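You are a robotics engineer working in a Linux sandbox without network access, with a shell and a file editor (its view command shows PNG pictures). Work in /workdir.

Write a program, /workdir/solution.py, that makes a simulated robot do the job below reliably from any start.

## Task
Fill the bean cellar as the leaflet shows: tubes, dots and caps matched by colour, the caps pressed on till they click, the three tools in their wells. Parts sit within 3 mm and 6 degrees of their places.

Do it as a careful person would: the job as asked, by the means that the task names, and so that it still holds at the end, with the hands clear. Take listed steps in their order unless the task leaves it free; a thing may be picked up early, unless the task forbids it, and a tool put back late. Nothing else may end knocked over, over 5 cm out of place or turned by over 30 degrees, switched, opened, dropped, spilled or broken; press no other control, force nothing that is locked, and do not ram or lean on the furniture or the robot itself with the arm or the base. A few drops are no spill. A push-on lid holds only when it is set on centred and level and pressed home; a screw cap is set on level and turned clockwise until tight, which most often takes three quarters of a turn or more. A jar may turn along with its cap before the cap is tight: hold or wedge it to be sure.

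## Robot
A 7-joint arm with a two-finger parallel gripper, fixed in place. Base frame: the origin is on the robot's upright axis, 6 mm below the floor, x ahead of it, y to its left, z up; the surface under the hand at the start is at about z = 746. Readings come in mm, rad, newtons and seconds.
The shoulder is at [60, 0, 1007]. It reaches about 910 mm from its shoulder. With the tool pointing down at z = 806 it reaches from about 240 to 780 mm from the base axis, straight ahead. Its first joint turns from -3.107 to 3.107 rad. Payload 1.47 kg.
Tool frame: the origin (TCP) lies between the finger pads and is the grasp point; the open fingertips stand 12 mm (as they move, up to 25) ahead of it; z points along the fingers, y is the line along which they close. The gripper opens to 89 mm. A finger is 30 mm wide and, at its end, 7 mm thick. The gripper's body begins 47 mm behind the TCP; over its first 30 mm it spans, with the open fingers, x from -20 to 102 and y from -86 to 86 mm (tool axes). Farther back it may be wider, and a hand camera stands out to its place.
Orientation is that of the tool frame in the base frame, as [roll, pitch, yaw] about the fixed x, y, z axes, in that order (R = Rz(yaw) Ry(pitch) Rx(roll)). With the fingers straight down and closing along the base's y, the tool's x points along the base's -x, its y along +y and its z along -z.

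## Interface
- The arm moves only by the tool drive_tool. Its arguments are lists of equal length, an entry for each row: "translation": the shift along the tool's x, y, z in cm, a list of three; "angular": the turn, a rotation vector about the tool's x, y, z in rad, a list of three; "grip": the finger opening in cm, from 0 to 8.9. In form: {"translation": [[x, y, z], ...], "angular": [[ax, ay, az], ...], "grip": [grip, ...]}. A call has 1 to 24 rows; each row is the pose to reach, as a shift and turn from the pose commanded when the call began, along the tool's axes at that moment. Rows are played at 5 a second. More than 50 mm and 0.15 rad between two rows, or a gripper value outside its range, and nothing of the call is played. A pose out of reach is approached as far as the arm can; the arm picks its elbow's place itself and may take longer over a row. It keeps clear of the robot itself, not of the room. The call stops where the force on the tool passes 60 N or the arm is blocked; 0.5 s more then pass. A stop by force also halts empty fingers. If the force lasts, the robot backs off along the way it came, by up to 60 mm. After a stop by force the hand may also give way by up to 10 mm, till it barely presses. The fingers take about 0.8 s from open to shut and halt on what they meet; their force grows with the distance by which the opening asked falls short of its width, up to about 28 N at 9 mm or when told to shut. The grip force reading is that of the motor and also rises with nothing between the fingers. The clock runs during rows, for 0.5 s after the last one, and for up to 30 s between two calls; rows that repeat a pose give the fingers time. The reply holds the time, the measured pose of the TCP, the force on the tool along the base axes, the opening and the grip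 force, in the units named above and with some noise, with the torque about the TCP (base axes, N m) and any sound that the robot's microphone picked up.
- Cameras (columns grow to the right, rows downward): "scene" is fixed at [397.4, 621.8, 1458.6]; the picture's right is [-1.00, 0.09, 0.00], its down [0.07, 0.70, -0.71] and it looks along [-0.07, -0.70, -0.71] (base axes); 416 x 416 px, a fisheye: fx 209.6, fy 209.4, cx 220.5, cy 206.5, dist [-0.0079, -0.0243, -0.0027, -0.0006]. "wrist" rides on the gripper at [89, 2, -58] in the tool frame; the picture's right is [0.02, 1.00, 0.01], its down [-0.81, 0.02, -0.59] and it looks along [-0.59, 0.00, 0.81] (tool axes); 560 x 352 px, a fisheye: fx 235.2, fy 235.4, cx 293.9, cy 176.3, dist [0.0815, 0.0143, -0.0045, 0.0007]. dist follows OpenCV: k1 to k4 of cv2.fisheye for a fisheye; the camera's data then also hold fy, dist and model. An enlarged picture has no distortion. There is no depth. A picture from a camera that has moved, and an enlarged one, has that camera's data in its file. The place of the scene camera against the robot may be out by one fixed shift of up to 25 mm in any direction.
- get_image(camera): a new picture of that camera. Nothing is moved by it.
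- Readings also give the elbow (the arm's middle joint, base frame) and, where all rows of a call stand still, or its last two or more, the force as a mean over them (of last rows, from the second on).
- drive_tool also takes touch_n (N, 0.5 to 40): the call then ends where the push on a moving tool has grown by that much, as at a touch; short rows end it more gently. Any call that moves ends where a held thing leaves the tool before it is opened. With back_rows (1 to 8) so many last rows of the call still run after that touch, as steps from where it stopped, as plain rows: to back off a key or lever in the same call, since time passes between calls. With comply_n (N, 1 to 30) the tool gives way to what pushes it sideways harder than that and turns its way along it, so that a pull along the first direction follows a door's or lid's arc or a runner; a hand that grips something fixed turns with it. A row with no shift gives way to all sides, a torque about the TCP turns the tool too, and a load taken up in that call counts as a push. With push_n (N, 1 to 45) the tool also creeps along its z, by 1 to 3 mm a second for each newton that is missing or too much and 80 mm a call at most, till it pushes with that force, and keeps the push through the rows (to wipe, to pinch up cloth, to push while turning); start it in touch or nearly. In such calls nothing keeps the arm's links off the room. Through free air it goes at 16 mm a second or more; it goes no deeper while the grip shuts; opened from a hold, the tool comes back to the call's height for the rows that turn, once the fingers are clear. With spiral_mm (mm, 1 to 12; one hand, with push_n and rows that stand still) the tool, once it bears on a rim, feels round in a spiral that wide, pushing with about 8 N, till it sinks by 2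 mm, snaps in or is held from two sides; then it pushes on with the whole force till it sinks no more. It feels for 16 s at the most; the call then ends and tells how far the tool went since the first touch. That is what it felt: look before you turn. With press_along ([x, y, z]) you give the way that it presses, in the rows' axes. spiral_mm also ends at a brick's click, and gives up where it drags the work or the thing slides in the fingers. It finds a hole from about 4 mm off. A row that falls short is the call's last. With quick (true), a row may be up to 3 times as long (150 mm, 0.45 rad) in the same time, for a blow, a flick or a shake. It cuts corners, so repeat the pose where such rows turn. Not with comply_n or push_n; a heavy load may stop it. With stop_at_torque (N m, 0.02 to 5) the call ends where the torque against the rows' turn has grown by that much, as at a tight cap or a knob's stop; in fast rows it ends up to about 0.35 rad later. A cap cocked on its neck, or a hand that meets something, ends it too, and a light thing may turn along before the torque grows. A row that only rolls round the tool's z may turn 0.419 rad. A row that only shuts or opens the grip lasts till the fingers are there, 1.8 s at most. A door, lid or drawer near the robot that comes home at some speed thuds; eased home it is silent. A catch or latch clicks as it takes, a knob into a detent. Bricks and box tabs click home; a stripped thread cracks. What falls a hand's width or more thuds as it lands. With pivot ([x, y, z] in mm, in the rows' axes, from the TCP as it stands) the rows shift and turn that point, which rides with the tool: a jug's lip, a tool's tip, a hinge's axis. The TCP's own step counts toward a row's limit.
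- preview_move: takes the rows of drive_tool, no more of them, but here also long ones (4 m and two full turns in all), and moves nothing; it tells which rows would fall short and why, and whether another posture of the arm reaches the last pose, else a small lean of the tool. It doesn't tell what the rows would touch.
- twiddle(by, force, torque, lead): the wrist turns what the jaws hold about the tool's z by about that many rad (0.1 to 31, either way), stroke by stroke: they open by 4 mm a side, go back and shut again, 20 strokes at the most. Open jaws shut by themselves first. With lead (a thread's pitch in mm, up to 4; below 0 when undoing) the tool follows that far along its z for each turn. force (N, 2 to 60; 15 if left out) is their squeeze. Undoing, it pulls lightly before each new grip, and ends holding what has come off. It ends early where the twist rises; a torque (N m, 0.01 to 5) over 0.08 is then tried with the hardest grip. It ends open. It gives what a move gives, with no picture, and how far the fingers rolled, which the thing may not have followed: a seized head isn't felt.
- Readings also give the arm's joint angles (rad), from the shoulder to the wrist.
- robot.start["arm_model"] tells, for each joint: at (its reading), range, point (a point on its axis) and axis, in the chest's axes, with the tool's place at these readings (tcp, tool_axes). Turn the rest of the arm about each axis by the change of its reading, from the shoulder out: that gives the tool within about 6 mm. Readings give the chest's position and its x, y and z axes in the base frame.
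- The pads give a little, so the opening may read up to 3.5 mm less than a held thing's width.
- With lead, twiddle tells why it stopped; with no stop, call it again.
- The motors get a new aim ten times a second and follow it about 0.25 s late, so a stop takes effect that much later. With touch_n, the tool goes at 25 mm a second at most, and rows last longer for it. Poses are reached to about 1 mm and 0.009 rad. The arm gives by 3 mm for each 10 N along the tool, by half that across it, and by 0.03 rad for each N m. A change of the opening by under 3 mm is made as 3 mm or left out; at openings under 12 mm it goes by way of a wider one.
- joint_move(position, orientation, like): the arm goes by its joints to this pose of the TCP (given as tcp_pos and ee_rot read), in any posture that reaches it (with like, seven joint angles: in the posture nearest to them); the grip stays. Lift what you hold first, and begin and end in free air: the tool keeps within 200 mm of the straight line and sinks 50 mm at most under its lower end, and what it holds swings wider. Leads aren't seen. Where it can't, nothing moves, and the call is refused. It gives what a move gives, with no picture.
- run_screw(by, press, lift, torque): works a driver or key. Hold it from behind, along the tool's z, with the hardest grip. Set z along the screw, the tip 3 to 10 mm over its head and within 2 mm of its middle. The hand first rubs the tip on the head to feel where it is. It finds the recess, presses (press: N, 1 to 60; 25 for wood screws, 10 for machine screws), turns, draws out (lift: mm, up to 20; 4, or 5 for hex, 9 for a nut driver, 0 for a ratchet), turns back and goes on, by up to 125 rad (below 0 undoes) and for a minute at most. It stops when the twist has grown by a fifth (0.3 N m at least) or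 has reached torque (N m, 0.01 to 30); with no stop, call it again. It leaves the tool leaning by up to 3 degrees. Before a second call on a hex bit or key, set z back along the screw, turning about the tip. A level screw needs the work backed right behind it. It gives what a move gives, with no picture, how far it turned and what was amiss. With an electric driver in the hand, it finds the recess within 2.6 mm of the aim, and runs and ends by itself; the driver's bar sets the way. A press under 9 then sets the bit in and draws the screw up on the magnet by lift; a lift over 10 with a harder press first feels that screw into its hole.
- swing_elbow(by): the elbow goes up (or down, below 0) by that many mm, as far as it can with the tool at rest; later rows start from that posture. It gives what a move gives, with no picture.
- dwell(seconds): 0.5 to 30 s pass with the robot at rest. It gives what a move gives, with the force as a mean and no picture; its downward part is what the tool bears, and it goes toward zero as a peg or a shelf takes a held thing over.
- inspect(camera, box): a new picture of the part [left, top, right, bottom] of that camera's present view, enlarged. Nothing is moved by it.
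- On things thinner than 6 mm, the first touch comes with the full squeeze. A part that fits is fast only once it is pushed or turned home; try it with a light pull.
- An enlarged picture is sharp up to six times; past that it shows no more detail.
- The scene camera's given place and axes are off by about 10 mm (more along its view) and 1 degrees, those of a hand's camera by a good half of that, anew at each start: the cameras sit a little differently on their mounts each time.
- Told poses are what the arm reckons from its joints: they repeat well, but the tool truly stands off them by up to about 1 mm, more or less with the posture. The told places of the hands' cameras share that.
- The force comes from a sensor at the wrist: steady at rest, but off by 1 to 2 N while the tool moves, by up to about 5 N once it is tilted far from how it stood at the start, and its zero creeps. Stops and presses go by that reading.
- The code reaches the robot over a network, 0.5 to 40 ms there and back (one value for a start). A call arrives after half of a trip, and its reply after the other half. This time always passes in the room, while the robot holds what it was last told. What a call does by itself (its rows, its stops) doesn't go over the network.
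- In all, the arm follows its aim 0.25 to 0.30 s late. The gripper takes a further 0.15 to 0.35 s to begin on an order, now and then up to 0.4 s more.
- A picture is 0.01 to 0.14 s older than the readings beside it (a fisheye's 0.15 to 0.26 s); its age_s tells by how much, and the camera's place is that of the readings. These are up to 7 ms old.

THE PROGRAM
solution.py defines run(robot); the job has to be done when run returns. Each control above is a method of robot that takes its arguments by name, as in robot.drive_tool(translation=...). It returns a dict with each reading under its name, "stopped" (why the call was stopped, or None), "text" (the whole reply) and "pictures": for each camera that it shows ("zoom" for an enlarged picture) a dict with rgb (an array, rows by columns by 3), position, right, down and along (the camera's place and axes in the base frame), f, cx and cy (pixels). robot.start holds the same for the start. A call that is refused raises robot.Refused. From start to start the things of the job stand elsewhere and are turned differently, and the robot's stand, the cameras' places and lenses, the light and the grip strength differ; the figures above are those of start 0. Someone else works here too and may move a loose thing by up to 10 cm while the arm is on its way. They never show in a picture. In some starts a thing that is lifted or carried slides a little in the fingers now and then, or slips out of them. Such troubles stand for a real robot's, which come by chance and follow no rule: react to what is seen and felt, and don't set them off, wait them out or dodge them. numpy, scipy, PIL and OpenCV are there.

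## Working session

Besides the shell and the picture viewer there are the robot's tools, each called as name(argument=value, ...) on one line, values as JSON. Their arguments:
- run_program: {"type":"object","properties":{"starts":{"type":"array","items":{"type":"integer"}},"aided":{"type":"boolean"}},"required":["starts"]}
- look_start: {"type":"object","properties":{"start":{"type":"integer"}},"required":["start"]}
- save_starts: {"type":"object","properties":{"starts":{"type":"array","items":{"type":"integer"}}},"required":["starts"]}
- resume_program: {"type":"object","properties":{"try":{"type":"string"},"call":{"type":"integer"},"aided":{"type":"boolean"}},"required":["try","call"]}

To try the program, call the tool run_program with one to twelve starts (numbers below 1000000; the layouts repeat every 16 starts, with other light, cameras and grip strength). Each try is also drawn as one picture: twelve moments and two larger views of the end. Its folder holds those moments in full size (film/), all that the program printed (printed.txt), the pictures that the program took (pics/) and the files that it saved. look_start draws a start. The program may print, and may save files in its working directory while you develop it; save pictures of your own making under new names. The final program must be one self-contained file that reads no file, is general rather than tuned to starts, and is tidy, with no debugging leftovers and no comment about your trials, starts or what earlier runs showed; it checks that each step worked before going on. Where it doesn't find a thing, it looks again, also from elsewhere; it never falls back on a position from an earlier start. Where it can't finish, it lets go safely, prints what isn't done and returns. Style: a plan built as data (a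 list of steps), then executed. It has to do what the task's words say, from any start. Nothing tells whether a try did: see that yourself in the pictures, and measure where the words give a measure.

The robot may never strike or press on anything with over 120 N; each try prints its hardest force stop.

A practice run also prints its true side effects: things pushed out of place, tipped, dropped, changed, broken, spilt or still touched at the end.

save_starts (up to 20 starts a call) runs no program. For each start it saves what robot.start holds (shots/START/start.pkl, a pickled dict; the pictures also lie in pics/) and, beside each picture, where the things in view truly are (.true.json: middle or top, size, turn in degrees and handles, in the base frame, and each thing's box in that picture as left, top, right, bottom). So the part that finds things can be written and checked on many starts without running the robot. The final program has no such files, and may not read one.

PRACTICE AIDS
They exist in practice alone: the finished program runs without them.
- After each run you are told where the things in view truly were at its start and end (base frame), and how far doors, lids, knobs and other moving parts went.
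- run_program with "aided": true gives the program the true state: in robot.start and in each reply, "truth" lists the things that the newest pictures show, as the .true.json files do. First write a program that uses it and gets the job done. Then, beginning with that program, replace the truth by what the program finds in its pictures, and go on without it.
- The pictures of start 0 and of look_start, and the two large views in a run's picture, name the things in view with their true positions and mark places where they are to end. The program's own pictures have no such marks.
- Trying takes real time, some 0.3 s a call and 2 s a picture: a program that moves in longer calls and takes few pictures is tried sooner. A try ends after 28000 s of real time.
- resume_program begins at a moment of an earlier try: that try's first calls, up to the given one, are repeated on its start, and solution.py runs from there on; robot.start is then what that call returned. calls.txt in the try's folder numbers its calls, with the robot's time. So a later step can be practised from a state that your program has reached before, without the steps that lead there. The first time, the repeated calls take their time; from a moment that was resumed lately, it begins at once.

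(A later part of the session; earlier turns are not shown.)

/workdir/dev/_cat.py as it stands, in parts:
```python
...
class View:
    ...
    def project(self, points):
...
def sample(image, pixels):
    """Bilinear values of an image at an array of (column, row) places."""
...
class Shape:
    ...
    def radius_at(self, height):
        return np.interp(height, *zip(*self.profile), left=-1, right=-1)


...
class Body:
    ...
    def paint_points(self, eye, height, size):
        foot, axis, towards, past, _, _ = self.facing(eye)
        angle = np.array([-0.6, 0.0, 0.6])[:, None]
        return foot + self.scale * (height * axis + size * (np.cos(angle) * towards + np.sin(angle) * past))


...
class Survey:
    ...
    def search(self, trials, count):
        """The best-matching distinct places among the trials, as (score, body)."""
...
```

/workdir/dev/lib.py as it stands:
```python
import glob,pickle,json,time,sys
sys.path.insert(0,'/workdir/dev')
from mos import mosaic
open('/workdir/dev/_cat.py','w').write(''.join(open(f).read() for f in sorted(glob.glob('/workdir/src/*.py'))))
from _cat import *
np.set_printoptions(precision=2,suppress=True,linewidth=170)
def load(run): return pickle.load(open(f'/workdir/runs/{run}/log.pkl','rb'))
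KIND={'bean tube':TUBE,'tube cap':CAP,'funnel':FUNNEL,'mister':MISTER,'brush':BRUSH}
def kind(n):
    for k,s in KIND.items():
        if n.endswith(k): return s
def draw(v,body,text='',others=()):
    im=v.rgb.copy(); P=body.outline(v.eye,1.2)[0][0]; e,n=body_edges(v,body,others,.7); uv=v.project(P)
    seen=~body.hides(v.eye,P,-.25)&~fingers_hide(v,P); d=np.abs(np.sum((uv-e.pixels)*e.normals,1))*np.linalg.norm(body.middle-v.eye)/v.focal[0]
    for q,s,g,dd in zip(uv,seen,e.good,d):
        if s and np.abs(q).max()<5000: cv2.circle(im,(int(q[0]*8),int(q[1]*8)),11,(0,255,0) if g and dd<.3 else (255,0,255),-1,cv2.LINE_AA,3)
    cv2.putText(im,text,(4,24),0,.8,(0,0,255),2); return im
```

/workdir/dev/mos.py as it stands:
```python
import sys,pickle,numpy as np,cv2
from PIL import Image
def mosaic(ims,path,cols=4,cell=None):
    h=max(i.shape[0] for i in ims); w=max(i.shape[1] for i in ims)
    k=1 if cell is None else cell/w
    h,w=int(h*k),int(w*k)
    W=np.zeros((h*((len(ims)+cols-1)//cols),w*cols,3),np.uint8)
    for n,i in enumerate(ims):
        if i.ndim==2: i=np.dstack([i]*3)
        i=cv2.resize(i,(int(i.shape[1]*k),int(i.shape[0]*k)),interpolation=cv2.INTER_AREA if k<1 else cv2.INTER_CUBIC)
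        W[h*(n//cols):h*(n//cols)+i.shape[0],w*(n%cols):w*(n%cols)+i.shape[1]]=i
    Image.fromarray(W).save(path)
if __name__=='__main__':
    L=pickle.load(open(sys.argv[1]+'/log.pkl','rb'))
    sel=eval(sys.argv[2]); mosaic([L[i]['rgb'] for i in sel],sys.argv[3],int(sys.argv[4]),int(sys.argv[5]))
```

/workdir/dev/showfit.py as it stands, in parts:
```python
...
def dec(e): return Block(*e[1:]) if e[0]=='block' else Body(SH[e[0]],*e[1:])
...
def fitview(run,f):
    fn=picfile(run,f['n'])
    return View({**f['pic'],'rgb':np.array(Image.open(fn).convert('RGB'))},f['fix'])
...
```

```bash
cd /workdir && cat src/j_job.py
```

```text
# ---------------------------------------------------------------- doing the job


class Job:
    def __init__(self, robot):
        self.arm = Arm(robot)
        self.scene = Scene(self.arm)
        self.done, self.pressed = [], []
        self.attempts = collections.Counter()
        self.holding = None  # the step whose part was taken last
        self.origin = None   # the pose at which it was taken
        self.homes = {}      # step -> a point on which its part has stood upright
        self.tried = collections.defaultdict(list)  # step -> poses at which it was tried to take its part

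    # -- taking a part

    def choose_pose(self, step, point, held_point, tilt, opening):
        """The cost and the tool's axes of the best way to bring a point in the tool's axes to a point."""
        scene = self.scene
        surroundings = scene.surroundings(step, step.tube)
        watched = at_height(point, scene.block.top[2]) + np.outer((0, 15, 30), UP)
        options = []
        for yaw in scene.block.yaw + np.arange(24) * np.pi / 12:
            axes = tool_axes(yaw, tilt)
            position = point - axes @ held_point
            roll = abs(wrap(yaw - azimuth(position)))
            cost = surroundings.cost(position, axes, opening) + roll + 4 * max(0, roll - 2.2)
            options.append((cost + 7 * scene.hidden((position, axes), watched, step, step.tube), axes))
        return min(options, key=lambda option: option[0])

    def choose_upright_pose(self, step, foot, held, width):
        """The same for standing a part of this width on a point."""
        tilt = upright_tilt(held)
        return self.choose_pose(step, foot, held.foot, tilt, width + 10) if -1.0 < tilt < 1.35 else (np.inf, None)

    def choose_grasp(self, step):
        """The grasp that is best both where the part is and where it is to go."""
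        body, seat, surroundings = self.scene.bodies[step], self.scene.seat(step), self.scene.surroundings(step)
        placing, best, best_cost = {}, None, np.inf
        for grasp in grasps(body):
            if grasp.cost >= best_cost:
                break
            held, position = grasp.held(body), body.foot + grasp.offset
            tilt = round(upright_tilt(held), 2)
            if tilt not in placing:
                placing[tilt] = min(self.choose_upright_pose(step, seat.foot, held, grasp.width)[0], 200)
                if placing[tilt] == 200 and step in self.homes:
                    placing[tilt] = 100 + min(self.choose_upright_pose(step, self.homes[step], held, grasp.width)[0], 100)
            repeats = sum(np.linalg.norm(place - position) < 25 and axes[:, 0] @ grasp.axes[:, 0] > 0.8
                          for place, axes in self.tried[step])
            cost = grasp.cost + placing[tilt] + 25 * repeats
            if cost < best_cost:
                cost += surroundings.cost(position, grasp.axes, grasp.opening)
            if cost < best_cost:
                best, best_cost = grasp, cost
        if best is None:
            raise Trouble("there is no way to take it")
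        return best

    def reach_for(self, step, grasp):
        """Bring the open fingers round a part, looking at it on the way and once more there."""
        arm, scene = self.arm, self.scene
        body = scene.bodies[step]
        position = body.foot + grasp.offset
        lowest = (box_corners(hand_boxes(grasp.opening)) @ grasp.axes.T + position)[..., 2].min()
        near = body.skin()[:, 2].max() + 12 - lowest
        far = max(scene.height(CLEAR_HEIGHT) - lowest, near)
        arm.rise(scene.height(CARRY_HEIGHT))
        arm.opening = grasp.opening
        scene.go_over(position + far * UP, grasp.axes)
        arm.feel_to(scene.sight(step).foot + grasp.offset + near * UP)
        body = scene.sight(step) if far > near + 30 else scene.bodies[step]
        arm.feel_to(body.foot + grasp.offset)
        if np.linalg.norm(scene.sight(step).middle - body.middle) > 3.5:
            raise Trouble("it has shifted")

    def take(self, step):
        arm, scene = self.arm, self.scene
        grasp = self.choose_grasp(step)
        self.tried[step].append((scene.bodies[step].foot + grasp.offset, grasp.axes))
        self.reach_for(step, grasp)
        body = scene.bodies.pop(step)
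        scene.lost.pop(step, None)
        arm.set_opening(grasp.width - 12)
        if abs(arm.width - grasp.width + 1) > 4:
            arm.set_opening(grasp.opening)
            raise Trouble("the fingers did not close on it")
        if body.lean < 0.02:
            self.homes.setdefault(step, body.foot)
        self.holding, self.origin, arm.clicked = step, (arm.position, arm.axes), False
        arm.hold(body)
        arm.held = replace(arm.held, foot=arm.held.foot * (1, 0, 1), axis=unit(arm.held.axis * (1, 0, 1)))
        arm.line(arm.aim + 20 * UP, step=7.0)

    def gauge_held(self, view):
        """Measure how the part sits in the fingers, where it may have slid or swivelled."""
        arm, body = self.arm, self.arm.in_hand()
        across = unit(np.cross(body.axis, arm.axes[:, 1]))
        frame = np.column_stack([across, np.cross(body.axis, across), body.axis])
        kept, kept_match = refine(view, body, frame, np.array([0.5, 0.5, 0.15, 1.0, 1.5]), np.full(5, 0.01))
        nudges = lattice(np.arange(-9, 9.1, 1.5), [0], np.arange(-21, 9.1, 1.5), [0], np.arange(-24, 24.1, 2))
        slid, slid_match = measure(view, body, frame, nudges, np.array([5, 0.5, 10, 1.0, 10]))
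        if max(kept_match, slid_match) < 0.35:
            raise Trouble("it does not show in the fingers")
        arm.hold(slid if slid_match > kept_match + 0.06 else kept)

    # -- setting a part down

    def pose_for(self, foot, axes):
        """The pose near these axes at which the held part stands upright on a point."""
        axes = swing(axes @ self.arm.held.axis, UP) @ axes
        return foot - axes @ self.arm.held.foot, axes

    def mouth(self, step):
        """Where the part's foot is as it starts to go in or on."""
        if step.shape is CAP:
            return self.scene.bodies[step.tube].at(TUBE.height)
        return self.scene.seat(step).at(WELL_DEPTH)

    def depth(self, step):
        return self.mouth(step)[2] - self.arm.in_hand().foot[2]

    def hover(self, step):
        """Hold the part upright, high over its place."""
        arm, foot = self.arm, self.scene.seat(step).foot
        cost, axes = self.choose_upright_pose(step, foot, arm.held, arm.width)
        if not np.isfinite(cost):
            self.put_back()
            raise Trouble("held like this, there is no room for the hand at its place")
        position, axes = self.pose_for(foot, axes)
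        self.scene.go(at_height(position, self.scene.height(CARRY_HEIGHT)), axes)

    def carry(self, step):
        """Bring the part to just over its place, after a look at both."""
        arm, scene = self.arm, self.scene
        self.hover(step)
        self.gauge_held(arm.close_up(arm.in_hand().skin()))
        if not scene.follow_block(arm.close_up(scene.block.rim())):
            scene.refind_block()
        if step.shape is CAP and not scene.verify(step.tube):
            self.done.remove(step.tube)
            raise Trouble("its tube is not in place")
        self.hover(step)
        arm.line(*self.pose_for(at_height(self.mouth(step), scene.height(CLEAR_HEIGHT + 8)), arm.aim_axes))
        arm.feel_to(*self.pose_for(self.mouth(step) + 8 * UP, arm.aim_axes))

    def line_up(self, step):
        """Measure the part and its place in one picture."""
        arm, scene = self.arm, self.scene
        around = at_height(self.mouth(step), scene.block.top[2]) + 55 * heading(np.arange(8) * np.pi / 4)
        view = arm.close_up(np.vstack([arm.in_hand().skin(), around]))
        self.gauge_held(view)
        if step.shape is not CAP:
            scene.follow_block(view)
            return
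        tube = scene.bodies[step.tube]
        if not scene.shows_seated(step.tube, view):
            scene.bodies[step.tube] = tube

    def enter(self, step):
        """Tap at the mouth, and in a small ring round it, till the part goes in."""
        arm = self.arm
        ring = heading(np.arctan2(arm.axes[1, 0], arm.axes[0, 0]) + np.array([3, 2, 4, 1, 5, 0]) * np.pi / 3)
        for count, offset in enumerate([np.zeros(3), *(0.8 * ring)]):
            if count % 3 == 0:
                self.line_up(step)
            arm.line(*self.pose_for(self.mouth(step) + offset + 2 * UP, arm.aim_axes))
            arm.line(arm.aim - 7 * UP, step=0.8, touch_n=5 if step.shape is CAP else 2.5)
            if self.depth(step) > 3:
                return
            arm.line(arm.aim + 2.5 * UP, rest=2)
        arm.line(*self.pose_for(self.mouth(step), arm.aim_axes))
        arm.play([(arm.aim, arm.aim_axes)] * 3, push_n=8, spiral_mm=4, press_along=(-UP @ arm.aim_axes).tolist())
        if self.depth(step) < 3:
            raise Trouble("it did not go in")

    def let_go(self):
        """Open the fingers a little and lift them clear; gives the part as it was left."""
        arm, body = self.arm, self.arm.in_hand()
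        arm.held = None
        arm.set_opening(arm.width + 10)
        arm.rise(max(body.skin()[:, 2].max() + 55, self.scene.height(160)), step=15.0, rest=2)
        return body

    def place(self, step):
        arm, scene = self.arm, self.scene
        self.carry(step)
        self.enter(step)
        rest = arm.in_hand().foot[2] - scene.seat(step).foot[2]
        arm.line(arm.aim - (rest + 6) * UP, step=1.5, touch_n=8 if step.shape is CAP else 4)
        self.let_go()
        if not scene.verify(step):
            raise Trouble("it does not sit in its place")
        if arm.clicked:
            self.pressed.append(step)

    def set_down(self, position, axes):
        """Lower the held part from over a pose till it bears on something, and leave it there."""
        arm, scene = self.arm, self.scene
        scene.go(at_height(position, scene.height(CARRY_HEIGHT)), axes)
        if arm.line(position + 8 * UP, step=5.0, touch_n=3):
            arm.line(position - 25 * UP, step=1.0, touch_n=2)
        scene.examine(self.holding, self.let_go().variants())

    def put_back(self):
        """Stand the held part where it once stood if the hand can; else leave it as it was taken."""
        arm, pose, home = self.arm, self.origin, self.homes.get(self.holding)
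        if home is not None:
            cost, axes = self.choose_upright_pose(self.holding, home, arm.held, arm.width)
            if np.isfinite(cost):
                pose = self.pose_for(home, axes)
        self.set_down(*pose)

    def lay_down(self, step, ground):
        """Put a part that stood on its head on its side, from where it can be taken the right way."""
        held = self.arm.held
        slope = held.shape.lying_slope
        middle = held.resting(ground, np.array([np.cos(slope), 0, np.sin(slope)])).middle
        tilt = upright_tilt(held) - np.sign(upright_tilt(held)) * (np.pi / 2 - slope / 2)
        _, axes = self.choose_pose(step, middle, held.middle, tilt, self.arm.width + 10)
        self.set_down(middle - axes @ held.middle, axes)

    def press(self, step):
        """Press a cap with the shut fingers, harder and harder till it clicks."""
        arm, top = self.arm, self.scene.bodies[step].at(CAP.height)
        for tilt in (0.0, 0.1, 0.2, 0.3, 0.45):
            fingertip = np.array([-13.0 if tilt else 0.0, 0.0, fingertip_reach(0.0)])
            cost, axes = self.choose_pose(step, top, fingertip, tilt, 0.0)
            if np.isfinite(cost):
                break
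        position = top - axes @ fingertip
        self.scene.go_over(position + 20 * UP, axes)
        arm.set_opening(0.0)
        arm.clicked = False
        if arm.line(position - 8 * UP, step=2.0, touch_n=4):
            del self.scene.bodies[step]
            raise Trouble("the fingers did not meet the cap")
        spot = arm.position
        while not arm.clicked and arm.force[2] < PRESS_FORCE and spot[2] - arm.aim[2] < 45:
            easing = at_height(spot - arm.position + 0.3 * arm.force, 0.0)
            if not arm.line(arm.aim + easing - (5 if arm.force[2] < 36 else 2.5) * UP, step=2.5):
                break
        arm.line(spot)
        arm.rise(position[2] + 40)
        if not arm.clicked:
            raise Trouble("it did not click")
        self.pressed.append(step)

    # -- the steps

    def perform(self, step):
        """One attempt at a step, from wherever its part now is."""
        arm, scene = self.arm, self.scene
        if arm.held and (self.holding != step or self.attempts[step] % 3 == 0):
            self.put_back()
        if not arm.held and step not in scene.bodies:
            scene.seek(step)
        if not arm.held and not scene.seated(step):
            body = scene.bodies[step]
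            self.take(step)
            if body.lean > np.pi - LEAN_LIMIT:
                return self.lay_down(step, body.at(body.shape.height))
        if arm.held:
            self.place(step)
        if step.shape is CAP and step not in self.pressed:
            self.press(step)
        self.done.append(step)

    def look_over(self):
        """Look at every part once more; a step whose part has left its place is taken up again."""
        scene = self.scene
        scene.refind_block()
        side = min(scene.block.yaw + np.array([-1, 1]) * np.pi / 2, key=lambda yaw: abs(wrap(yaw - azimuth(scene.block.top))))
        scene.go_over(at_height(scene.block.top + 50 * heading(side), scene.height(190)), tool_axes(side))
        self.done = list(filter(scene.verify, self.done))

    def withdraw(self):
        """Put down what is still held and lift the hand clear."""
        if self.arm.held:
            self.put_back()
        self.arm.rise(self.scene.height(CARRY_HEIGHT + 40))

    def attempt(self, label, action, *arguments):
        """Run an action; tells whether it went without trouble."""
        try:
            action(*arguments)
        except (Trouble, self.arm.robot.Refused) as trouble:
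            print(f"{label}: {trouble}")
            return False
        return True

    def remaining(self):
        return [step for step in PLAN if step not in self.done]

    def work(self):
        for look in (self.scene.study_block, self.scene.survey):
            if not any(self.attempt("first look", look) for _ in range(3)):
                return
        while self.remaining() and self.attempts[self.remaining()[0]] < MAX_ATTEMPTS:
            step = self.remaining()[0]
            self.attempts[step] += 1
            self.attempt(step, self.perform, step)
            if not self.remaining():
                self.attempt("last look", self.look_over)


def run(robot):
    job = Job(robot)
    job.work()
    job.attempt("withdrawing", job.withdraw)
    left = job.remaining()
    print("Not done: " + ", ".join(map(str, left)) if left else "The bean cellar is filled.")
```

```bash
cd /workdir && cat dev/mk.sh dev/dbg.py dev/showfit.py dev/sub.py; ls dev runs
```

```text
#!/bin/bash
cd /workdir
if [ "$1" = final ]; then cat src/*.py > solution.py; else cat src/*.py dev/dbg.py $1 > solution.py; fi
python3 -m py_compile solution.py && wc -l solution.py


# ======== practice harness (not part of the final program)
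import pickle as _pk, traceback as _tb, time as _time
_G = dict(job=None, truth={}, fits=[], scans=[], n=0, clock=0., step=None, ev=[], taps=0, stack=[], drops={}, skip=[], low={}, press=[])
_f = open('trace.txt', 'w')
np.set_printoptions(precision=1, suppress=True, linewidth=200)
def _log(*a): print('[%d %.0fs]' % (_G['n'], _G['clock']), *a, file=_f, flush=True)
def _ev(t): _G['ev'].append('%d:%s' % (_G['n'], t))
def _name(step):
    return {'tube': '%s bean tube' % step.colour, 'cap': '%s tube cap' % step.colour, 'funnel': 'bean funnel', 'mister': 'bean mister', 'brush': 'grinder brush'}[step.shape.name]
def _tr(step):
    t = _G['truth'].get(_name(step)) if step else None
    return '' if not t else 'T%s/%s' % (np.array(t['centre']).astype(int), t['tilt'])
_enc = lambda b: (b.shape.name, b.scale, b.foot, b.axis, b.hue) if isinstance(b, Body) else ('block', b.top, b.yaw, b.scale)
_pic = lambda view: {k: v for k, v in view.picture.items() if k not in ('rgb', 'covered')}
class _Spy:
    def __init__(s, r): s.r = r; s.start = r.start; s.Refused = r.Refused; s.rng = np.random.default_rng(int(abs(sum(r.start['tcp_pos'])) * 10 + r.start['pictures']['wrist']['f'] * 100))
    def drop(s, kw):
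        n = len(kw['grip']); k = int(s.rng.integers(1, n - 4)); g = kw['grip'][0]
        s.r.drive_tool(translation=kw['translation'][:k + 4], angular=kw['angular'][:k + 4], grip=[g] * k + [min(8.9, g + 2.5)] * 4); _G['n'] += 1
        _ev('DROP')
        return s.r.drive_tool(translation=[[0, 0, 0]] * 2, angular=[[0, 0, 0]] * 2, grip=[g] * 2)
    def __getattr__(s, name):
        def call(**kw):
            _G['n'] += 1
            try:
                if name == 'drive_tool' and _G['stack'][-2:] == ['hover', 'go'] and len(kw['grip']) > 8 and _G['drops'].get(str(_G['step']), 0) > 0:
                    _G['drops'][str(_G['step'])] -= 1; r = s.drop(kw)
                else: r = getattr(s.r, name)(**kw)
            except Exception as e: _log(name, 'REFUSED', e); _ev('REFUSED ' + name); raise
            seen = {t['name']: t for t in r.get('truth') or []}
            for k, t in seen.items():
                o = _G.setdefault('last', {}).get(k); j = _G['job']
                if o and np.linalg.norm(np.subtract(o['centre'], t['centre'])) > 4 and not (j.arm.held and k == _name(j.holding)):
                    _log('MOVED', k, o['centre'], t['centre'], t['tilt'], 'tcp was', j.arm.position)
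                _G['last'][k] = t
            _G['truth'] = seen
            for p in r.get('pictures', {}).values(): p['n'] = _G['n']
            if 'tcp_pos' in r:
                _G['clock'] = r['clock']
                extra = [l[:110] for l in r['text'].split('\n') if not l.startswith(('clock', 'tcp_pos', 'ee_rot', 'contact_f', 'mean f', 'wrist_t', 'grip_w', 'finger_f', 'joint', 'elbow', 'chest', 'hardest', 'stops so'))]
                extra = [l.replace('the force on the tool changed by as much as was asked', 'TOUCH').split('; the commanded')[0] for l in extra]
                _log('  ', name[:1], len(kw.get('grip', [])), *['%s%s' % (k[0], v) for k, v in kw.items() if k.endswith(('_n', '_mm'))], np.array(r['tcp_pos']), 'F', np.array(r['contact_force']).round().astype(int), 'w', r['grip_width'], *extra, _tr(_G['step']))
                for l in extra:
                    if 'TOUCH' not in l and l != 'heard: snap': _ev(l[:50])
                    if l == 'heard: snap': _G['press'].append(round(max(r['contact_force'][2], _G['job'].arm.force[2])))
            return r
        return call
def _hook(owner, name, after=None, quiet=False):
    old = globals()[name] if owner is None else getattr(owner, name, None)
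    if old is None: return
    def new(*a, **k):
        if owner is Job:
            _G['job'] = a[0]
            if name == 'perform': _G['step'] = a[1]
        if after is None and not quiet: _log(name.upper(), *[x for x in a[1:] if isinstance(x, Step)])
        _G['stack'].append(name)
        try: r = old(*a, **k)
        except Trouble as e:
            if not hasattr(e, 'seen'): e.seen = 1; _log('TROUBLE', name, e); _ev('!')
            raise
        finally: _G['stack'].pop()
        if after: after(r, *a)
        return r
    if owner is None: globals()[name] = new
    else: setattr(owner, name, new)
def _m(r, view, body, frame, nudges, spread, others=()):
    where = [s for s in _G['stack'] if s not in ('work', 'perform', 'take')][-1:] or ['']
    _G['fits'].append(dict(n=_G['n'], where=where[0], step=str(_G['step']), pic=_pic(view), fix=_G['job'].arm.fix, guess=_enc(body), fit=_enc(r[0]), share=r[1], others=[_enc(o) for o in others], truth=_G['truth']))
    _log('measure', where[0], body.shape.name, '%.2f' % r[1], 'd', (r[0].at(body.shape.grip_at) - body.at(body.shape.grip_at)) @ frame, 'ax', np.degrees((r[0].axis - body.axis) @ frame)[:2], 'mid', r[0].middle, '/%.0f' % np.degrees(r[0].lean), _tr(_G['step']))
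_hook(None, 'measure', _m)
_hook(None, 'calibrate', lambda r, *a: _log('calibrate', len(a[0]), r[0][:3], np.degrees(r[0][3:]), r[1], r[2]))
_hook(None, 'best_distinct', lambda r, scored, count, *a: count < 10 and _log('best', [('%.2f' % s, b.middle.round().astype(int).tolist(), round(np.degrees(b.lean))) for s, b in r], 'next %.2f' % max([s for s, b in scored if all(np.linalg.norm(b.middle - o.middle) > 30 for _, o in r)] or [0])))
_hook(Scene, 'scan', lambda r, sc, *a: _G['scans'].append(dict(n=_G['n'], step=str(_G['step']), pics=[_pic(l[0]) for l in r[0].layers], fix=sc.arm.fix, block=_enc(sc.block), known=[_enc(o) for o in sc.others()], hue=dict(sc.hues), truth=dict(_G.get('last', {})))))
for _n in ('study_block', 'survey', 'seek', 'refind_block', 'confirm'): _hook(Scene, _n)
for _n in ('go', 'verify'): _hook(Scene, _n, quiet=True)
_hook(Scene, 'viewpoints', lambda r, *a: (_log('viewpoints', len(r)), _ev('V')))
_hook(None, 'find_leaflet', lambda r, *a: (_log('leaflet', r), r or _ev('NO LEAFLET')))
for _n in ('perform', 'enter', 'press', 'set_down', 'lay_down', 'drag', 'look_over'): _hook(Job, _n)
for _n in ('work', 'take', 'reach_for', 'carry', 'hover', 'place', 'line_up'): _hook(Job, _n, quiet=True)
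_rem = Job.remaining
Job.remaining = lambda j: [s for s in _rem(j) if not _G['skip'] or str(s) in _G['skip']]
def _held(r, j, *a):
    h = j.arm.held; o = _G.get('held'); _G['held'] = (j.origin, h)
    _log('held', h.foot, '%.1f' % np.degrees(upright_tilt(h)), 'mid', j.arm.in_hand().middle, _tr(_G['step']))
    g = _G['fits'][-1]['guess']; d = np.linalg.norm(g[2] - j.arm.in_hand().foot)
    if d > 2.5: _ev('slid %.0f' % d)
_hook(Job, 'gauge_held', _held)
_ver = Scene.verify
def _verify(sc, step):
    old, _G['step'] = _G['step'], step
    try: return _ver(sc, step)
    finally: _G['step'] = old
Scene.verify = _verify
_hook(Scene, 'follow_block', lambda r, sc, *a: _log('block', r, sc.block.top, '%.2f' % np.degrees(sc.block.yaw)))
_hook(Job, 'depth', lambda r, j, s: (_G.update(taps=_G['taps'] + (r < 3)), _log('depth %.2f' % r, 'off', (j.arm.in_hand().foot - j.mouth(s))[:2] @ j.arm.axes[:2, :2])))
_hook(Job, 'choose_grasp', lambda r, j, s, *a: r and _log('grasp', np.degrees(Rotation.from_matrix(r.axes).as_euler('xyz')).round(), 'az %.0f' % np.degrees(azimuth(j.scene.bodies[s].foot)), 'open %.0f' % r.opening, 'room %.1f' % j.scene.surroundings(s).room(j.scene.bodies[s].foot + r.offset, r.axes, r.opening)))
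_run = run
def run(robot):
    t0 = _time.time()
    try: _run(_Spy(robot))
    except Exception: _log(_tb.format_exc()); print('CRASH', _tb.format_exc()[-300:])
    _pk.dump(_G['fits'], open('fits.pkl', 'wb')); _pk.dump(_G['scans'], open('scans.pkl', 'wb'))
    print('missed taps', _G['taps'], 'snaps', _G['press'], 'real %.0f cpu %.0f' % (_time.time() - t0, _time.process_time()), ' ; '.join(_G['ev'])[:600])
import sys; sys.path.insert(0,'/workdir/dev')
from lib import *
import pickle
from PIL import Image
SH={s.name:s for s in (TUBE,CAP,FUNNEL,MISTER,BRUSH)}
def dec(e): return Block(*e[1:]) if e[0]=='block' else Body(SH[e[0]],*e[1:])
def picfile(run,n):
    ns=[int(l.split()[0]) for l in open(f'/workdir/runs/{run}/calls.txt') if 'inspect' in l or 'get_image' in l]
    fs=sorted([p for p in glob.glob(f'/workdir/runs/{run}/pics/*.png') if not p.split('/')[-1].startswith('000_')],key=lambda p:int(p.split('/')[-1].split('_')[0]))
    assert len(ns)==len(fs),(len(ns),len(fs))
    return fs[ns.index(n)]
def fitview(run,f):
    fn=picfile(run,f['n'])
    return View({**f['pic'],'rgb':np.array(Image.open(fn).convert('RGB'))},f['fix'])
if __name__=='__main__':
    ims=[]
    for a in sys.argv[1:]:
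        run,ns=a.split(':'); fits=pickle.load(open(f'/workdir/runs/{run}/fits.pkl','rb'))
        for n in ns.split(','):
            raw=n.endswith('r'); n=int(n.rstrip('r'))
            f=[f for f in fits if f['n']==n][-1]; v=fitview(run,f)
            ims.append(v.rgb if raw else draw(v,dec(f['fit']),'%.2f'%f['share'],[dec(o) for o in f['others']]))
    mosaic(ims,'/tmp/m.png',min(len(ims),4),400)
def sub(path, *pairs):
    s=open(path).read()
    for a,b in pairs:
        assert s.count(a)==1,(path,a,s.count(a))
        s=s.replace(a,b)
    open(path,'w').write(s)
def subdef(path, name, new):
    """replace a def (function or method) by name"""
    import re
    s=open(path).read(); L=s.split('\n')
    i=[k for k,l in enumerate(L) if re.match(r'\s*def %s\('%name,l)]; assert len(i)==1,(name,i); i=i[0]
    ind=len(L[i])-len(L[i].lstrip()); j=i+1
    while j<len(L) and (not L[j].strip() or len(L[j])-len(L[j].lstrip())>ind): j+=1
    k=j
    while not L[k-1].strip(): k-=1
    L[i:(k if new else j)]=new.strip('\n').split('\n') if new else []
    open(path,'w').write('\n'.join(L))
dev:
_cat.py
base0.py
c14.npy
capbias.py
dbg.py
exp1.py
exp2.py
exp3.py
exp4.py
fits.pkl
geo1.py
geo2.py
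geo3.py
leaf.py
leaf2.py
leaf3.py
leafrun.py
lib.py
mk.sh
mos.py
scanlib.py
showfit.py
stations.py
sub.py
t1.py
t2.py
t3.py
t4.py
t5.py
t6.py
t7.py
t8.py

runs:
002_start1
003_start4
004_start14
005_start12
005_start16
005_start19
005_start20
005_start22
005_start25
006_start2
007_start22
008_start22
009_start0
009_start6
010_start1007
010_start33
010_start51
010_start5530
011_start0
011_start6
012_start35
012_start36
012_start37
012_start39
012_start40
012_start41
013_start26
013_start27
013_start29
013_start39
013_start40
013_start41
013_start52
013_start53
```

```bash
cd /workdir && cat dev/lib.py; python3 dev/showfit.py 013_start29:471r,485r,490r,471,485,490; grep -n "" runs/013_start29/trace.txt | awk -F'[][ ]' '{ if ($2>=462 && $2<=505) print }' | cut -c1-210
```

```text
import glob,pickle,json,time,sys
sys.path.insert(0,'/workdir/dev')
from mos import mosaic
open('/workdir/dev/_cat.py','w').write(''.join(open(f).read() for f in sorted(glob.glob('/workdir/src/*.py'))))
from _cat import *
np.set_printoptions(precision=2,suppress=True,linewidth=170)
def load(run): return pickle.load(open(f'/workdir/runs/{run}/log.pkl','rb'))
KIND={'bean tube':TUBE,'tube cap':CAP,'funnel':FUNNEL,'mister':MISTER,'brush':BRUSH}
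def kind(n):
    for k,s in KIND.items():
        if n.endswith(k): return s
def draw(v,body,text='',others=()):
    im=v.rgb.copy(); P=body.outline(v.eye,1.2)[0][0]; e,n=body_edges(v,body,others,.7); uv=v.project(P)
    seen=~body.hides(v.eye,P,-.25)&~fingers_hide(v,P); d=np.abs(np.sum((uv-e.pixels)*e.normals,1))*np.linalg.norm(body.middle-v.eye)/v.focal[0]
    for q,s,g,dd in zip(uv,seen,e.good,d):
        if s and np.abs(q).max()<5000: cv2.circle(im,(int(q[0]*8),int(q[1]*8)),11,(0,255,0) if g and dd<.3 else (255,0,255),-1,cv2.LINE_AA,3)
    cv2.putText(im,text,(4,24),0,.8,(0,0,255),2); return im
559:[462 716s]    d 2 [575.2 284.8 820.6] F [0 0 1] w 32.0 stops so far: 1 T[576 286 799]/0
560:[463 719s]    d 8 [575.1 284.5 908.3] F [0 0 0] w 32.0 stops so far: 1 T[576 286 799]/0
561:[464 719s] measure verify mister 0.86 d [-0.6 -0.3  0.9] ax [-0.   0.1] mid [575.3 284.5 799.3] /0 T[576 286 799]/0
562:[464 719s] PERFORM brush
563:[464 719s] grasp [-180.    0.   54.] az 54 open 34 room 113.4
564:[465 720s]    d 3 [575.5 284.6 978.6] F [0 0 1] w 32.0 stops so far: 1 T[343 382 797]/0
565:[466 724s]    d 19 [341.5 381.4 977.5] F [0 0 0] w 32.0 stops so far: 1 T[343 382 797]/0
566:[467 726s]    d 5 [341.4 382.  895.1] F [0 0 0] w 32.0 stops so far: 1 T[343 382 797]/0
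567:[468 726s] measure reach_for brush 0.64 d [ 1.2 -1.   3.5] ax [-0.2  0. ] mid [343.3 381.2 797.2] /0 T[343 382 797]/0
568:[469 728s]    d 6 t5 [342.3 380.6 875.8] F [0 0 1] w 32.0 stops so far: 1 T[343 382 797]/0
569:[470 731s]    d 13 t5 [343.2 380.4 826. ] F [0 0 0] w 32.0 stops so far: 1 T[343 382 797]/0
570:[471 731s] measure reach_for brush 0.66 d [-2.  -2.  -2.6] ax [-0.   0.1] mid [341.  378.7 793.7] /0 T[343 382 797]/0
571:[471 731s] TROUBLE reach_for it has shifted
572:[471 731s] PERFORM brush
573:[471 731s] grasp [-180.   -0.   96.] az 53 open 34 room 110.9
574:[472 734s]    d 6 [342.6 380.6 978.4] F [0 0 0] w 32.0 stops so far: 1 T[343 382 797]/0
575:[473 734s]    d 1 [342.9 380.7 978.3] F [0 0 0] w 32.0 stops so far: 1 T[343 382 797]/0
576:[474 737s]    d 11 [339.7 377.5 978.4] F [0 0 0] w 32.0 stops so far: 1 T[343 382 797]/0
577:[475 739s]    d 5 [339.5 377.  894.6] F [0 0 1] w 32.0 stops so far: 1 T[343 382 797]/0
578:[476 739s] measure reach_for brush 0.66 d [3.6 4.1 6.2] ax [-0.2  0. ] mid [343.1 381.1 797.4] /0 T[343 382 797]/0
579:[477 741s]    d 6 t5 [343.7 380.5 875.7] F [0 0 0] w 32.0 stops so far: 1 T[343 382 797]/0
580:[478 744s]    d 13 t5 [342.9 380.6 825. ] F [0 0 1] w 32.0 stops so far: 1 T[343 382 797]/0
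581:[479 744s] measure reach_for brush 0.67 d [-0.   0.5  0.9] ax [ 0.  -0.1] mid [343.1 381.2 797.2] /0 T[343 382 797]/0
582:[480 746s]    d 2 [342.9 380.7 825.2] F [0 0 1] w 18.4 stops so far: 1 T[343 382 797]/0
583:[481 747s]    d 3 [343.  380.4 845.1] F [0 0 0] w 18.4 stops so far: 1 T[343 382 817]/0
584:[482 749s]    d 5 [343.2 380.2 978.1] F [0 0 0] w 18.4 stops so far: 1 T[343 381 950]/0
585:[483 754s]    d 24 [511.7 227.6 978.8] F [0 0 0] w 18.4 stops so far: 1 T[512 228 950]/0
586:[484 755s]    d 1 [510.6 228.2 978.4] F [0 0 1] w 18.4 stops so far: 1 T[511 228 950]/0
587:[485 755s] measure gauge_held brush 0.76 d [  3.5  -0.1 -11. ] ax [ 6.8 -0.2] mid [509.3 229.7 938.8] /7 T[511 228 950]/0
588:[485 755s] held [-6.7 -0.2 82.2] 6.7 mid [509.3 229.7 938.8] T[511 228 950]/0
589:[486 755s] block True [596.5 262.  789.2] -139.03
590:[487 757s]    d 8 [508.8 230.5 978.5] F [0 0 0] w 18.4 stops so far: 1 T[512 229 950]/7
591:[488 758s]    d 1 [508.5 230.4 961.2] F [0 0 1] w 18.4 stops so far: 1 T[512 228 933]/7
592:[489 762s]    d 19 t5 [508.6 230.  879.1] F [0 0 0] w 18.4 stops so far: 1 T[512 228 851]/7
593:[489 762s] ENTER brush
594:[490 762s] measure gauge_held brush 0.70 d [-1.9  0.3 12.8] ax [-5.2  0.4] mid [512.3 227.5 852.5] /5 T[512 228 851]/7
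595:[490 762s] held [-6.8 -0.2 82.2] 6.8 mid [510.9 228.5 839.5] T[512 228 851]/7
596:[490 762s] block False [596.5 262.  789.2] -139.03
597:[491 764s]    d 1 [508.9 230.3 873.4] F [0 0 0] w 18.4 stops so far: 1 T[512 229 845]/7
598:[492 766s]    d 9 t2.5 [508.9 230.4 866.7] F [0 0 0] w 18.4 stops so far: 1 T[512 229 838]/7
599:[492 766s] depth 4.89 off [-0.3 -0.7]
600:[493 768s]    d 20 t4 [508.9 230.7 860.5] F [0 0 1] w 18.4 stops so far: 1 stopped in row 7: TOUCH T[512 229 832]/7
601:[494 768s] MOVED grinder brush [512.0, 229.0, 832.0] [377.0, 221.0, 757.0] 87 tcp was [508.9 230.7 860.5]
602:[494 769s]    d 2 [508.9 230.7 860.4] F [0 0 1] w 28.1 stops so far: 1 T[377 221 757]/87
603:[495 769s] MOVED grinder brush [377.0, 221.0, 757.0] [305.0, 344.0, 17.0] 88 tcp was [508.9 230.7 860.4]
604:[495 771s]    d 6 [509.1 230.2 918.9] F [0 0 0] w 28.1 heard: thud stops so far: 1 T[305 344  17]/88
605:[496 771s] measure verify brush 0.45 d [  2.   -1.9 -12.4] ax [ 0.1 -0. ] mid [513.  226.4 791. ] /0 T[305 344  17]/88
606:[496 771s] viewpoints 7
607:[497 772s]    d 2 [507.9 230.1 978.2] F [0 0 0] w 28.1 stops so far: 1 T[305 344  17]/88
608:[498 776s]    d 14 [507.  240.7 978.7] F [0 0 0] w 28.1 stops so far: 1 T[305 344  17]/88
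609:[499 777s]    d 4 [506.6 239.9 935.6] F [0 0 1] w 28.1 stops so far: 1 T[305 344  17]/88
610:[500 777s] measure verify brush 0.38 d [ 3.6  2.3 -9.6] ax [-0.  0.] mid [514.6 230.6 793.9] /0 T[305 344  17]/88
611:[501 778s]    d 2 [507.2 239.8 978.4] F [0 0 0] w 28.1 stops so far: 1 T[305 344  17]/88
612:[502 782s]    d 15 [498.7 229.4 978.2] F [0 0 0] w 28.1 stops so far: 1 T[305 344  17]/88
613:[503 783s]    d 4 [498.1 228.8 935.6] F [0 0 0] w 28.1 stops so far: 1 T[305 344  17]/88
614:[504 783s] measure verify brush 0.36 d [-1.3  5.6 -5.9] ax [ 0.1 -0. ] mid [509.6 233.9 797.6] /0 T[305 344  17]/88
615:[505 784s]    d 2 [497.8 229.7 978.2] F [0 0 0] w 28.1 stops so far: 1 T[305 344  17]/88
```

View /tmp/m.png

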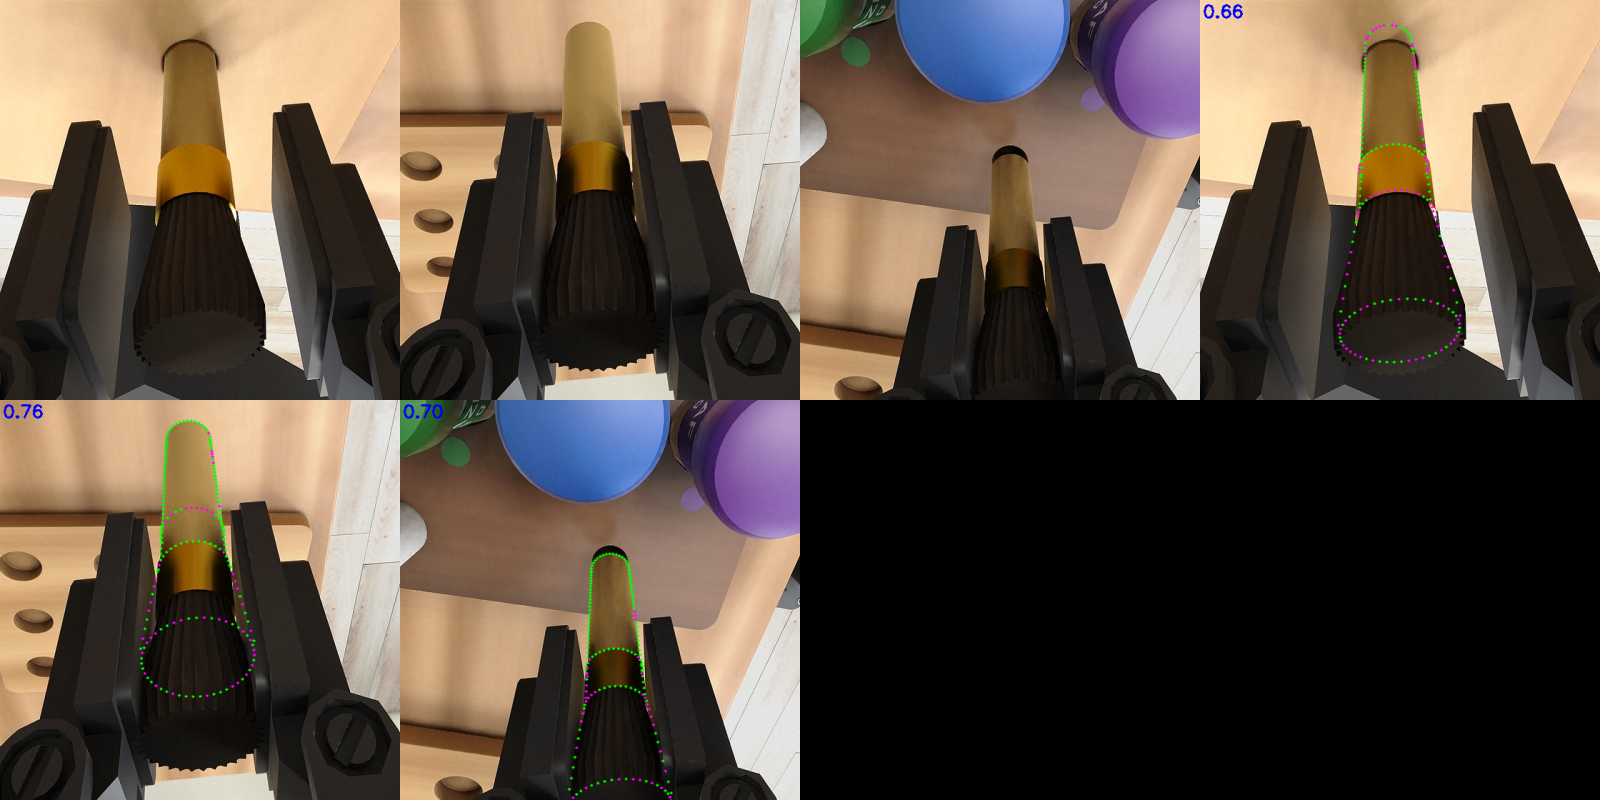

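```bash
cd /workdir && cat > dev/t9.py <<'E'
import sys; sys.path.insert(0,'/workdir/dev')
from showfit import *
import os
for name,hs in (('brush',(20,44,56,66,72,80)),('mister',(10,32,45,58,69))):
  for run in sorted(os.listdir('/workdir/runs')):
    if run<'012' or not os.path.exists(f'/workdir/runs/{run}/fits.pkl'): continue
    for f in pickle.load(open(f'/workdir/runs/{run}/fits.pkl','rb')):
        if f['fit'][0]!=name: continue
        b=dec(f['fit']); t=f['truth'].get('grinder brush' if name=='brush' else 'bean mister')
        if not t or np.linalg.norm(b.middle-t['centre'])>2.5 or f['where']=='reach_for': continue
        v=fitview(run,f)
        print(run[4:],f['n'],f['where'][:5],'%.2f'%f['share'],*[np.median(sample(v.rgb,v.project(b.paint_points(v.eye,h,float(b.shape.radius_at(h)))))[0],0).astype(int).tolist() for h in hs])
E
python3 dev/t9.py | awk 'NR%2==0'; nproc
```

```text
start35 436 gauge 0.75 [167, 130, 89] [130, 96, 56] [84, 42, 8] [24, 19, 16] [24, 17, 15] [31, 26, 22]
start26 493 gauge 0.78 [163, 135, 79] [111, 90, 47] [45, 24, 2] [8, 6, 6] [20, 16, 12] [23, 21, 17]
start27 433 gauge 0.76 [132, 99, 44] [109, 77, 36] [44, 24, 0] [16, 11, 9] [11, 7, 6] [22, 15, 12]
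start27 447 verif 0.58 [109, 72, 46] [101, 68, 30] [83, 31, 1] [20, 14, 12] [18, 13, 10] [15, 11, 9]
start29 490 gauge 0.70 [109, 79, 41] [95, 67, 34] [32, 20, 2] [14, 11, 9] [23, 17, 15] [23, 20, 17]
start39 523 confi 0.71 [81, 59, 46] [209, 172, 124] [196, 157, 108] [187, 152, 101] [186, 151, 104] [175, 138, 92]
start39 527 confi 0.70 [90, 67, 49] [248, 214, 155] [247, 214, 150] [241, 204, 140] [242, 206, 143] [237, 193, 130]
start39 590 verif 0.63 [126, 150, 192] [130, 156, 207] [93, 37, 7] [19, 13, 11] [19, 14, 10] [21, 15, 13]
start40 470 gauge 0.76 [120, 81, 41] [102, 63, 30] [65, 26, 1] [13, 8, 7] [17, 10, 8] [14, 9, 8]
start40 499 verif 0.64 [128, 113, 107] [99, 61, 33] [94, 38, 1] [29, 19, 13] [30, 19, 14] [25, 18, 15]
start41 510 gauge 0.78 [88, 53, 29] [94, 58, 32] [31, 13, 3] [19, 15, 13] [19, 14, 13] [21, 16, 14]
start41 536 verif 0.63 [125, 147, 200] [131, 152, 208] [82, 31, 6] [24, 17, 14] [26, 19, 16] [17, 13, 11]
start52 498 gauge 0.76 [64, 49, 28] [56, 38, 20] [28, 17, 6] [10, 7, 5] [8, 6, 5] [14, 11, 9]
start53 492 gauge 0.78 [153, 116, 73] [118, 81, 47] [57, 24, 3] [23, 17, 17] [17, 11, 10] [13, 8, 6]
start53 504 verif 0.67 [137, 101, 90] [145, 106, 66] [112, 55, 13] [50, 34, 28] [47, 29, 23] [41, 28, 22]
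start35 409 gauge 0.94 [236, 231, 228] [230, 226, 224] [208, 206, 207] [135, 128, 125] [27, 26, 28]
start35 419 place 0.95 [146, 117, 105] [168, 164, 165] [204, 195, 194] [145, 129, 119] [41, 34, 32]
start26 475 gauge 0.82 [184, 190, 179] [160, 159, 142] [104, 101, 89] [76, 66, 53] [16, 15, 12]
start26 524 verif 0.89 [134, 117, 96] [155, 164, 156] [186, 198, 186] [127, 125, 111] [38, 34, 27]
start27 415 gauge 0.90 [105, 95, 73] [117, 112, 94] [76, 70, 58] [67, 58, 48] [19, 19, 14]
start27 466 verif 0.88 [101, 97, 53] [74, 64, 45] [92, 78, 53] [88, 69, 43] [21, 15, 11]
start29 458 gauge 0.87 [128, 121, 107] [106, 100, 88] [85, 78, 69] [62, 52, 40] [10, 10, 9]
start39 464 gauge 0.91 [174, 166, 141] [150, 139, 123] [90, 83, 70] [55, 46, 38] [14, 12, 10]
start39 476 verif 0.92 [140, 122, 108] [70, 55, 40] [89, 67, 46] [109, 87, 69] [26, 21, 16]
start40 439 gauge 0.84 [171, 164, 162] [147, 138, 129] [79, 72, 65] [58, 52, 49] [8, 9, 7]
start40 451 verif 0.94 [87, 62, 51] [113, 104, 100] [137, 128, 120] [116, 96, 78] [43, 35, 34]
start41 482 gauge 0.77 [184, 169, 150] [161, 144, 134] [121, 111, 102] [51, 41, 35] [13, 11, 11]
start41 493 verif 0.90 [135, 110, 104] [76, 57, 41] [95, 79, 56] [98, 68, 54] [23, 16, 13]
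start52 459 gauge 0.86 [244, 254, 228] [202, 208, 181] [152, 157, 136] [117, 115, 96] [23, 22, 20]
start52 474 gauge 0.86 [210, 215, 188] [183, 186, 158] [144, 146, 126] [88, 78, 59] [26, 25, 21]
start52 526 verif 0.89 [114, 98, 67] [60, 56, 43] [76, 71, 55] [87, 66, 45] [20, 18, 13]
start53 473 gauge 0.86 [182, 164, 156] [165, 148, 138] [131, 117, 109] [95, 72, 52] [19, 14, 11]
start53 527 verif 0.90 [113, 80, 67] [94, 77, 64] [116, 100, 87] [106, 82, 63] [24, 17, 14]
2
```

```bash
cd /workdir && grep -h "measure gauge_held" runs/01[23]*/trace.txt | python3 -c "
import sys,re,collections,numpy as np
D=collections.defaultdict(list)
for l in sys.stdin:
    m=re.search(r'gauge_held (\w+) ([\d.]+) d \[(.*?)\] ax \[(.*?)\]',l); D[m[1]].append([float(m[2])]+[float(x) for x in (m[3]+' '+m[4]).split()])
np.set_printoptions(precision=2,suppress=True,linewidth=170)
for k,v in D.items():
    v=np.array(v); print(k,len(v)); print(np.percentile(v,[0,5,50,95,100],axis=0))
"
```

```text
tube 154
[[  0.51 -10.7   -0.7  -21.2  -12.8   -0.8 ]
 [  0.64  -8.8   -0.53 -12.87  -9.04  -0.4 ]
 [  0.81   0.     0.    -0.     0.1    0.  ]
 [  0.86   0.93   0.3    0.63   0.6    0.3 ]
 [  0.88   9.     0.5    2.3   21.     1.3 ]]
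cap 118
[[  0.71  -1.3   -0.8  -18.9   -9.8   -1.2 ]
 [  0.81  -0.9   -0.51  -0.61  -0.3   -0.3 ]
 [  0.96  -0.3   -0.1   -0.2    0.1    0.  ]
 [  0.99   0.61   0.3    0.3    0.5    0.2 ]
 [  1.     6.     0.7    9.1   22.8    0.4 ]]
funnel 18
[[ 0.77 -0.5  -0.7  -0.3  -0.2  -1.  ]
 [ 0.78 -0.42 -0.61 -0.21 -0.2  -0.57]
 [ 0.84  0.1   0.   -0.    0.1  -0.05]
 [ 0.92  0.41  0.33  0.41  0.41  0.26]
 [ 0.93  0.5   0.5   0.5   0.5   0.6 ]]
mister 19
[[ 0.74 -0.6  -0.6  -0.6  -7.2  -1.3 ]
 [ 0.77 -0.42 -0.51 -0.6  -1.17 -0.22]
 [ 0.86  0.1   0.   -0.1  -0.2   0.  ]
 [ 0.94  0.79  0.2   0.32  0.11  0.5 ]
 [ 0.95  1.6   0.2   0.5   0.2   0.5 ]]
brush 20
[[  0.7   -6.6   -0.5  -12.6  -10.6   -0.6 ]
 [  0.72  -5.84  -0.31 -11.65  -6.89  -0.51]
 [  0.76   0.    -0.1    0.05  -0.4    0.05]
 [  0.8    2.65   0.3    7.67   6.83   0.5 ]
 [  0.81   3.5    0.3   12.8    7.4    0.5 ]]
```

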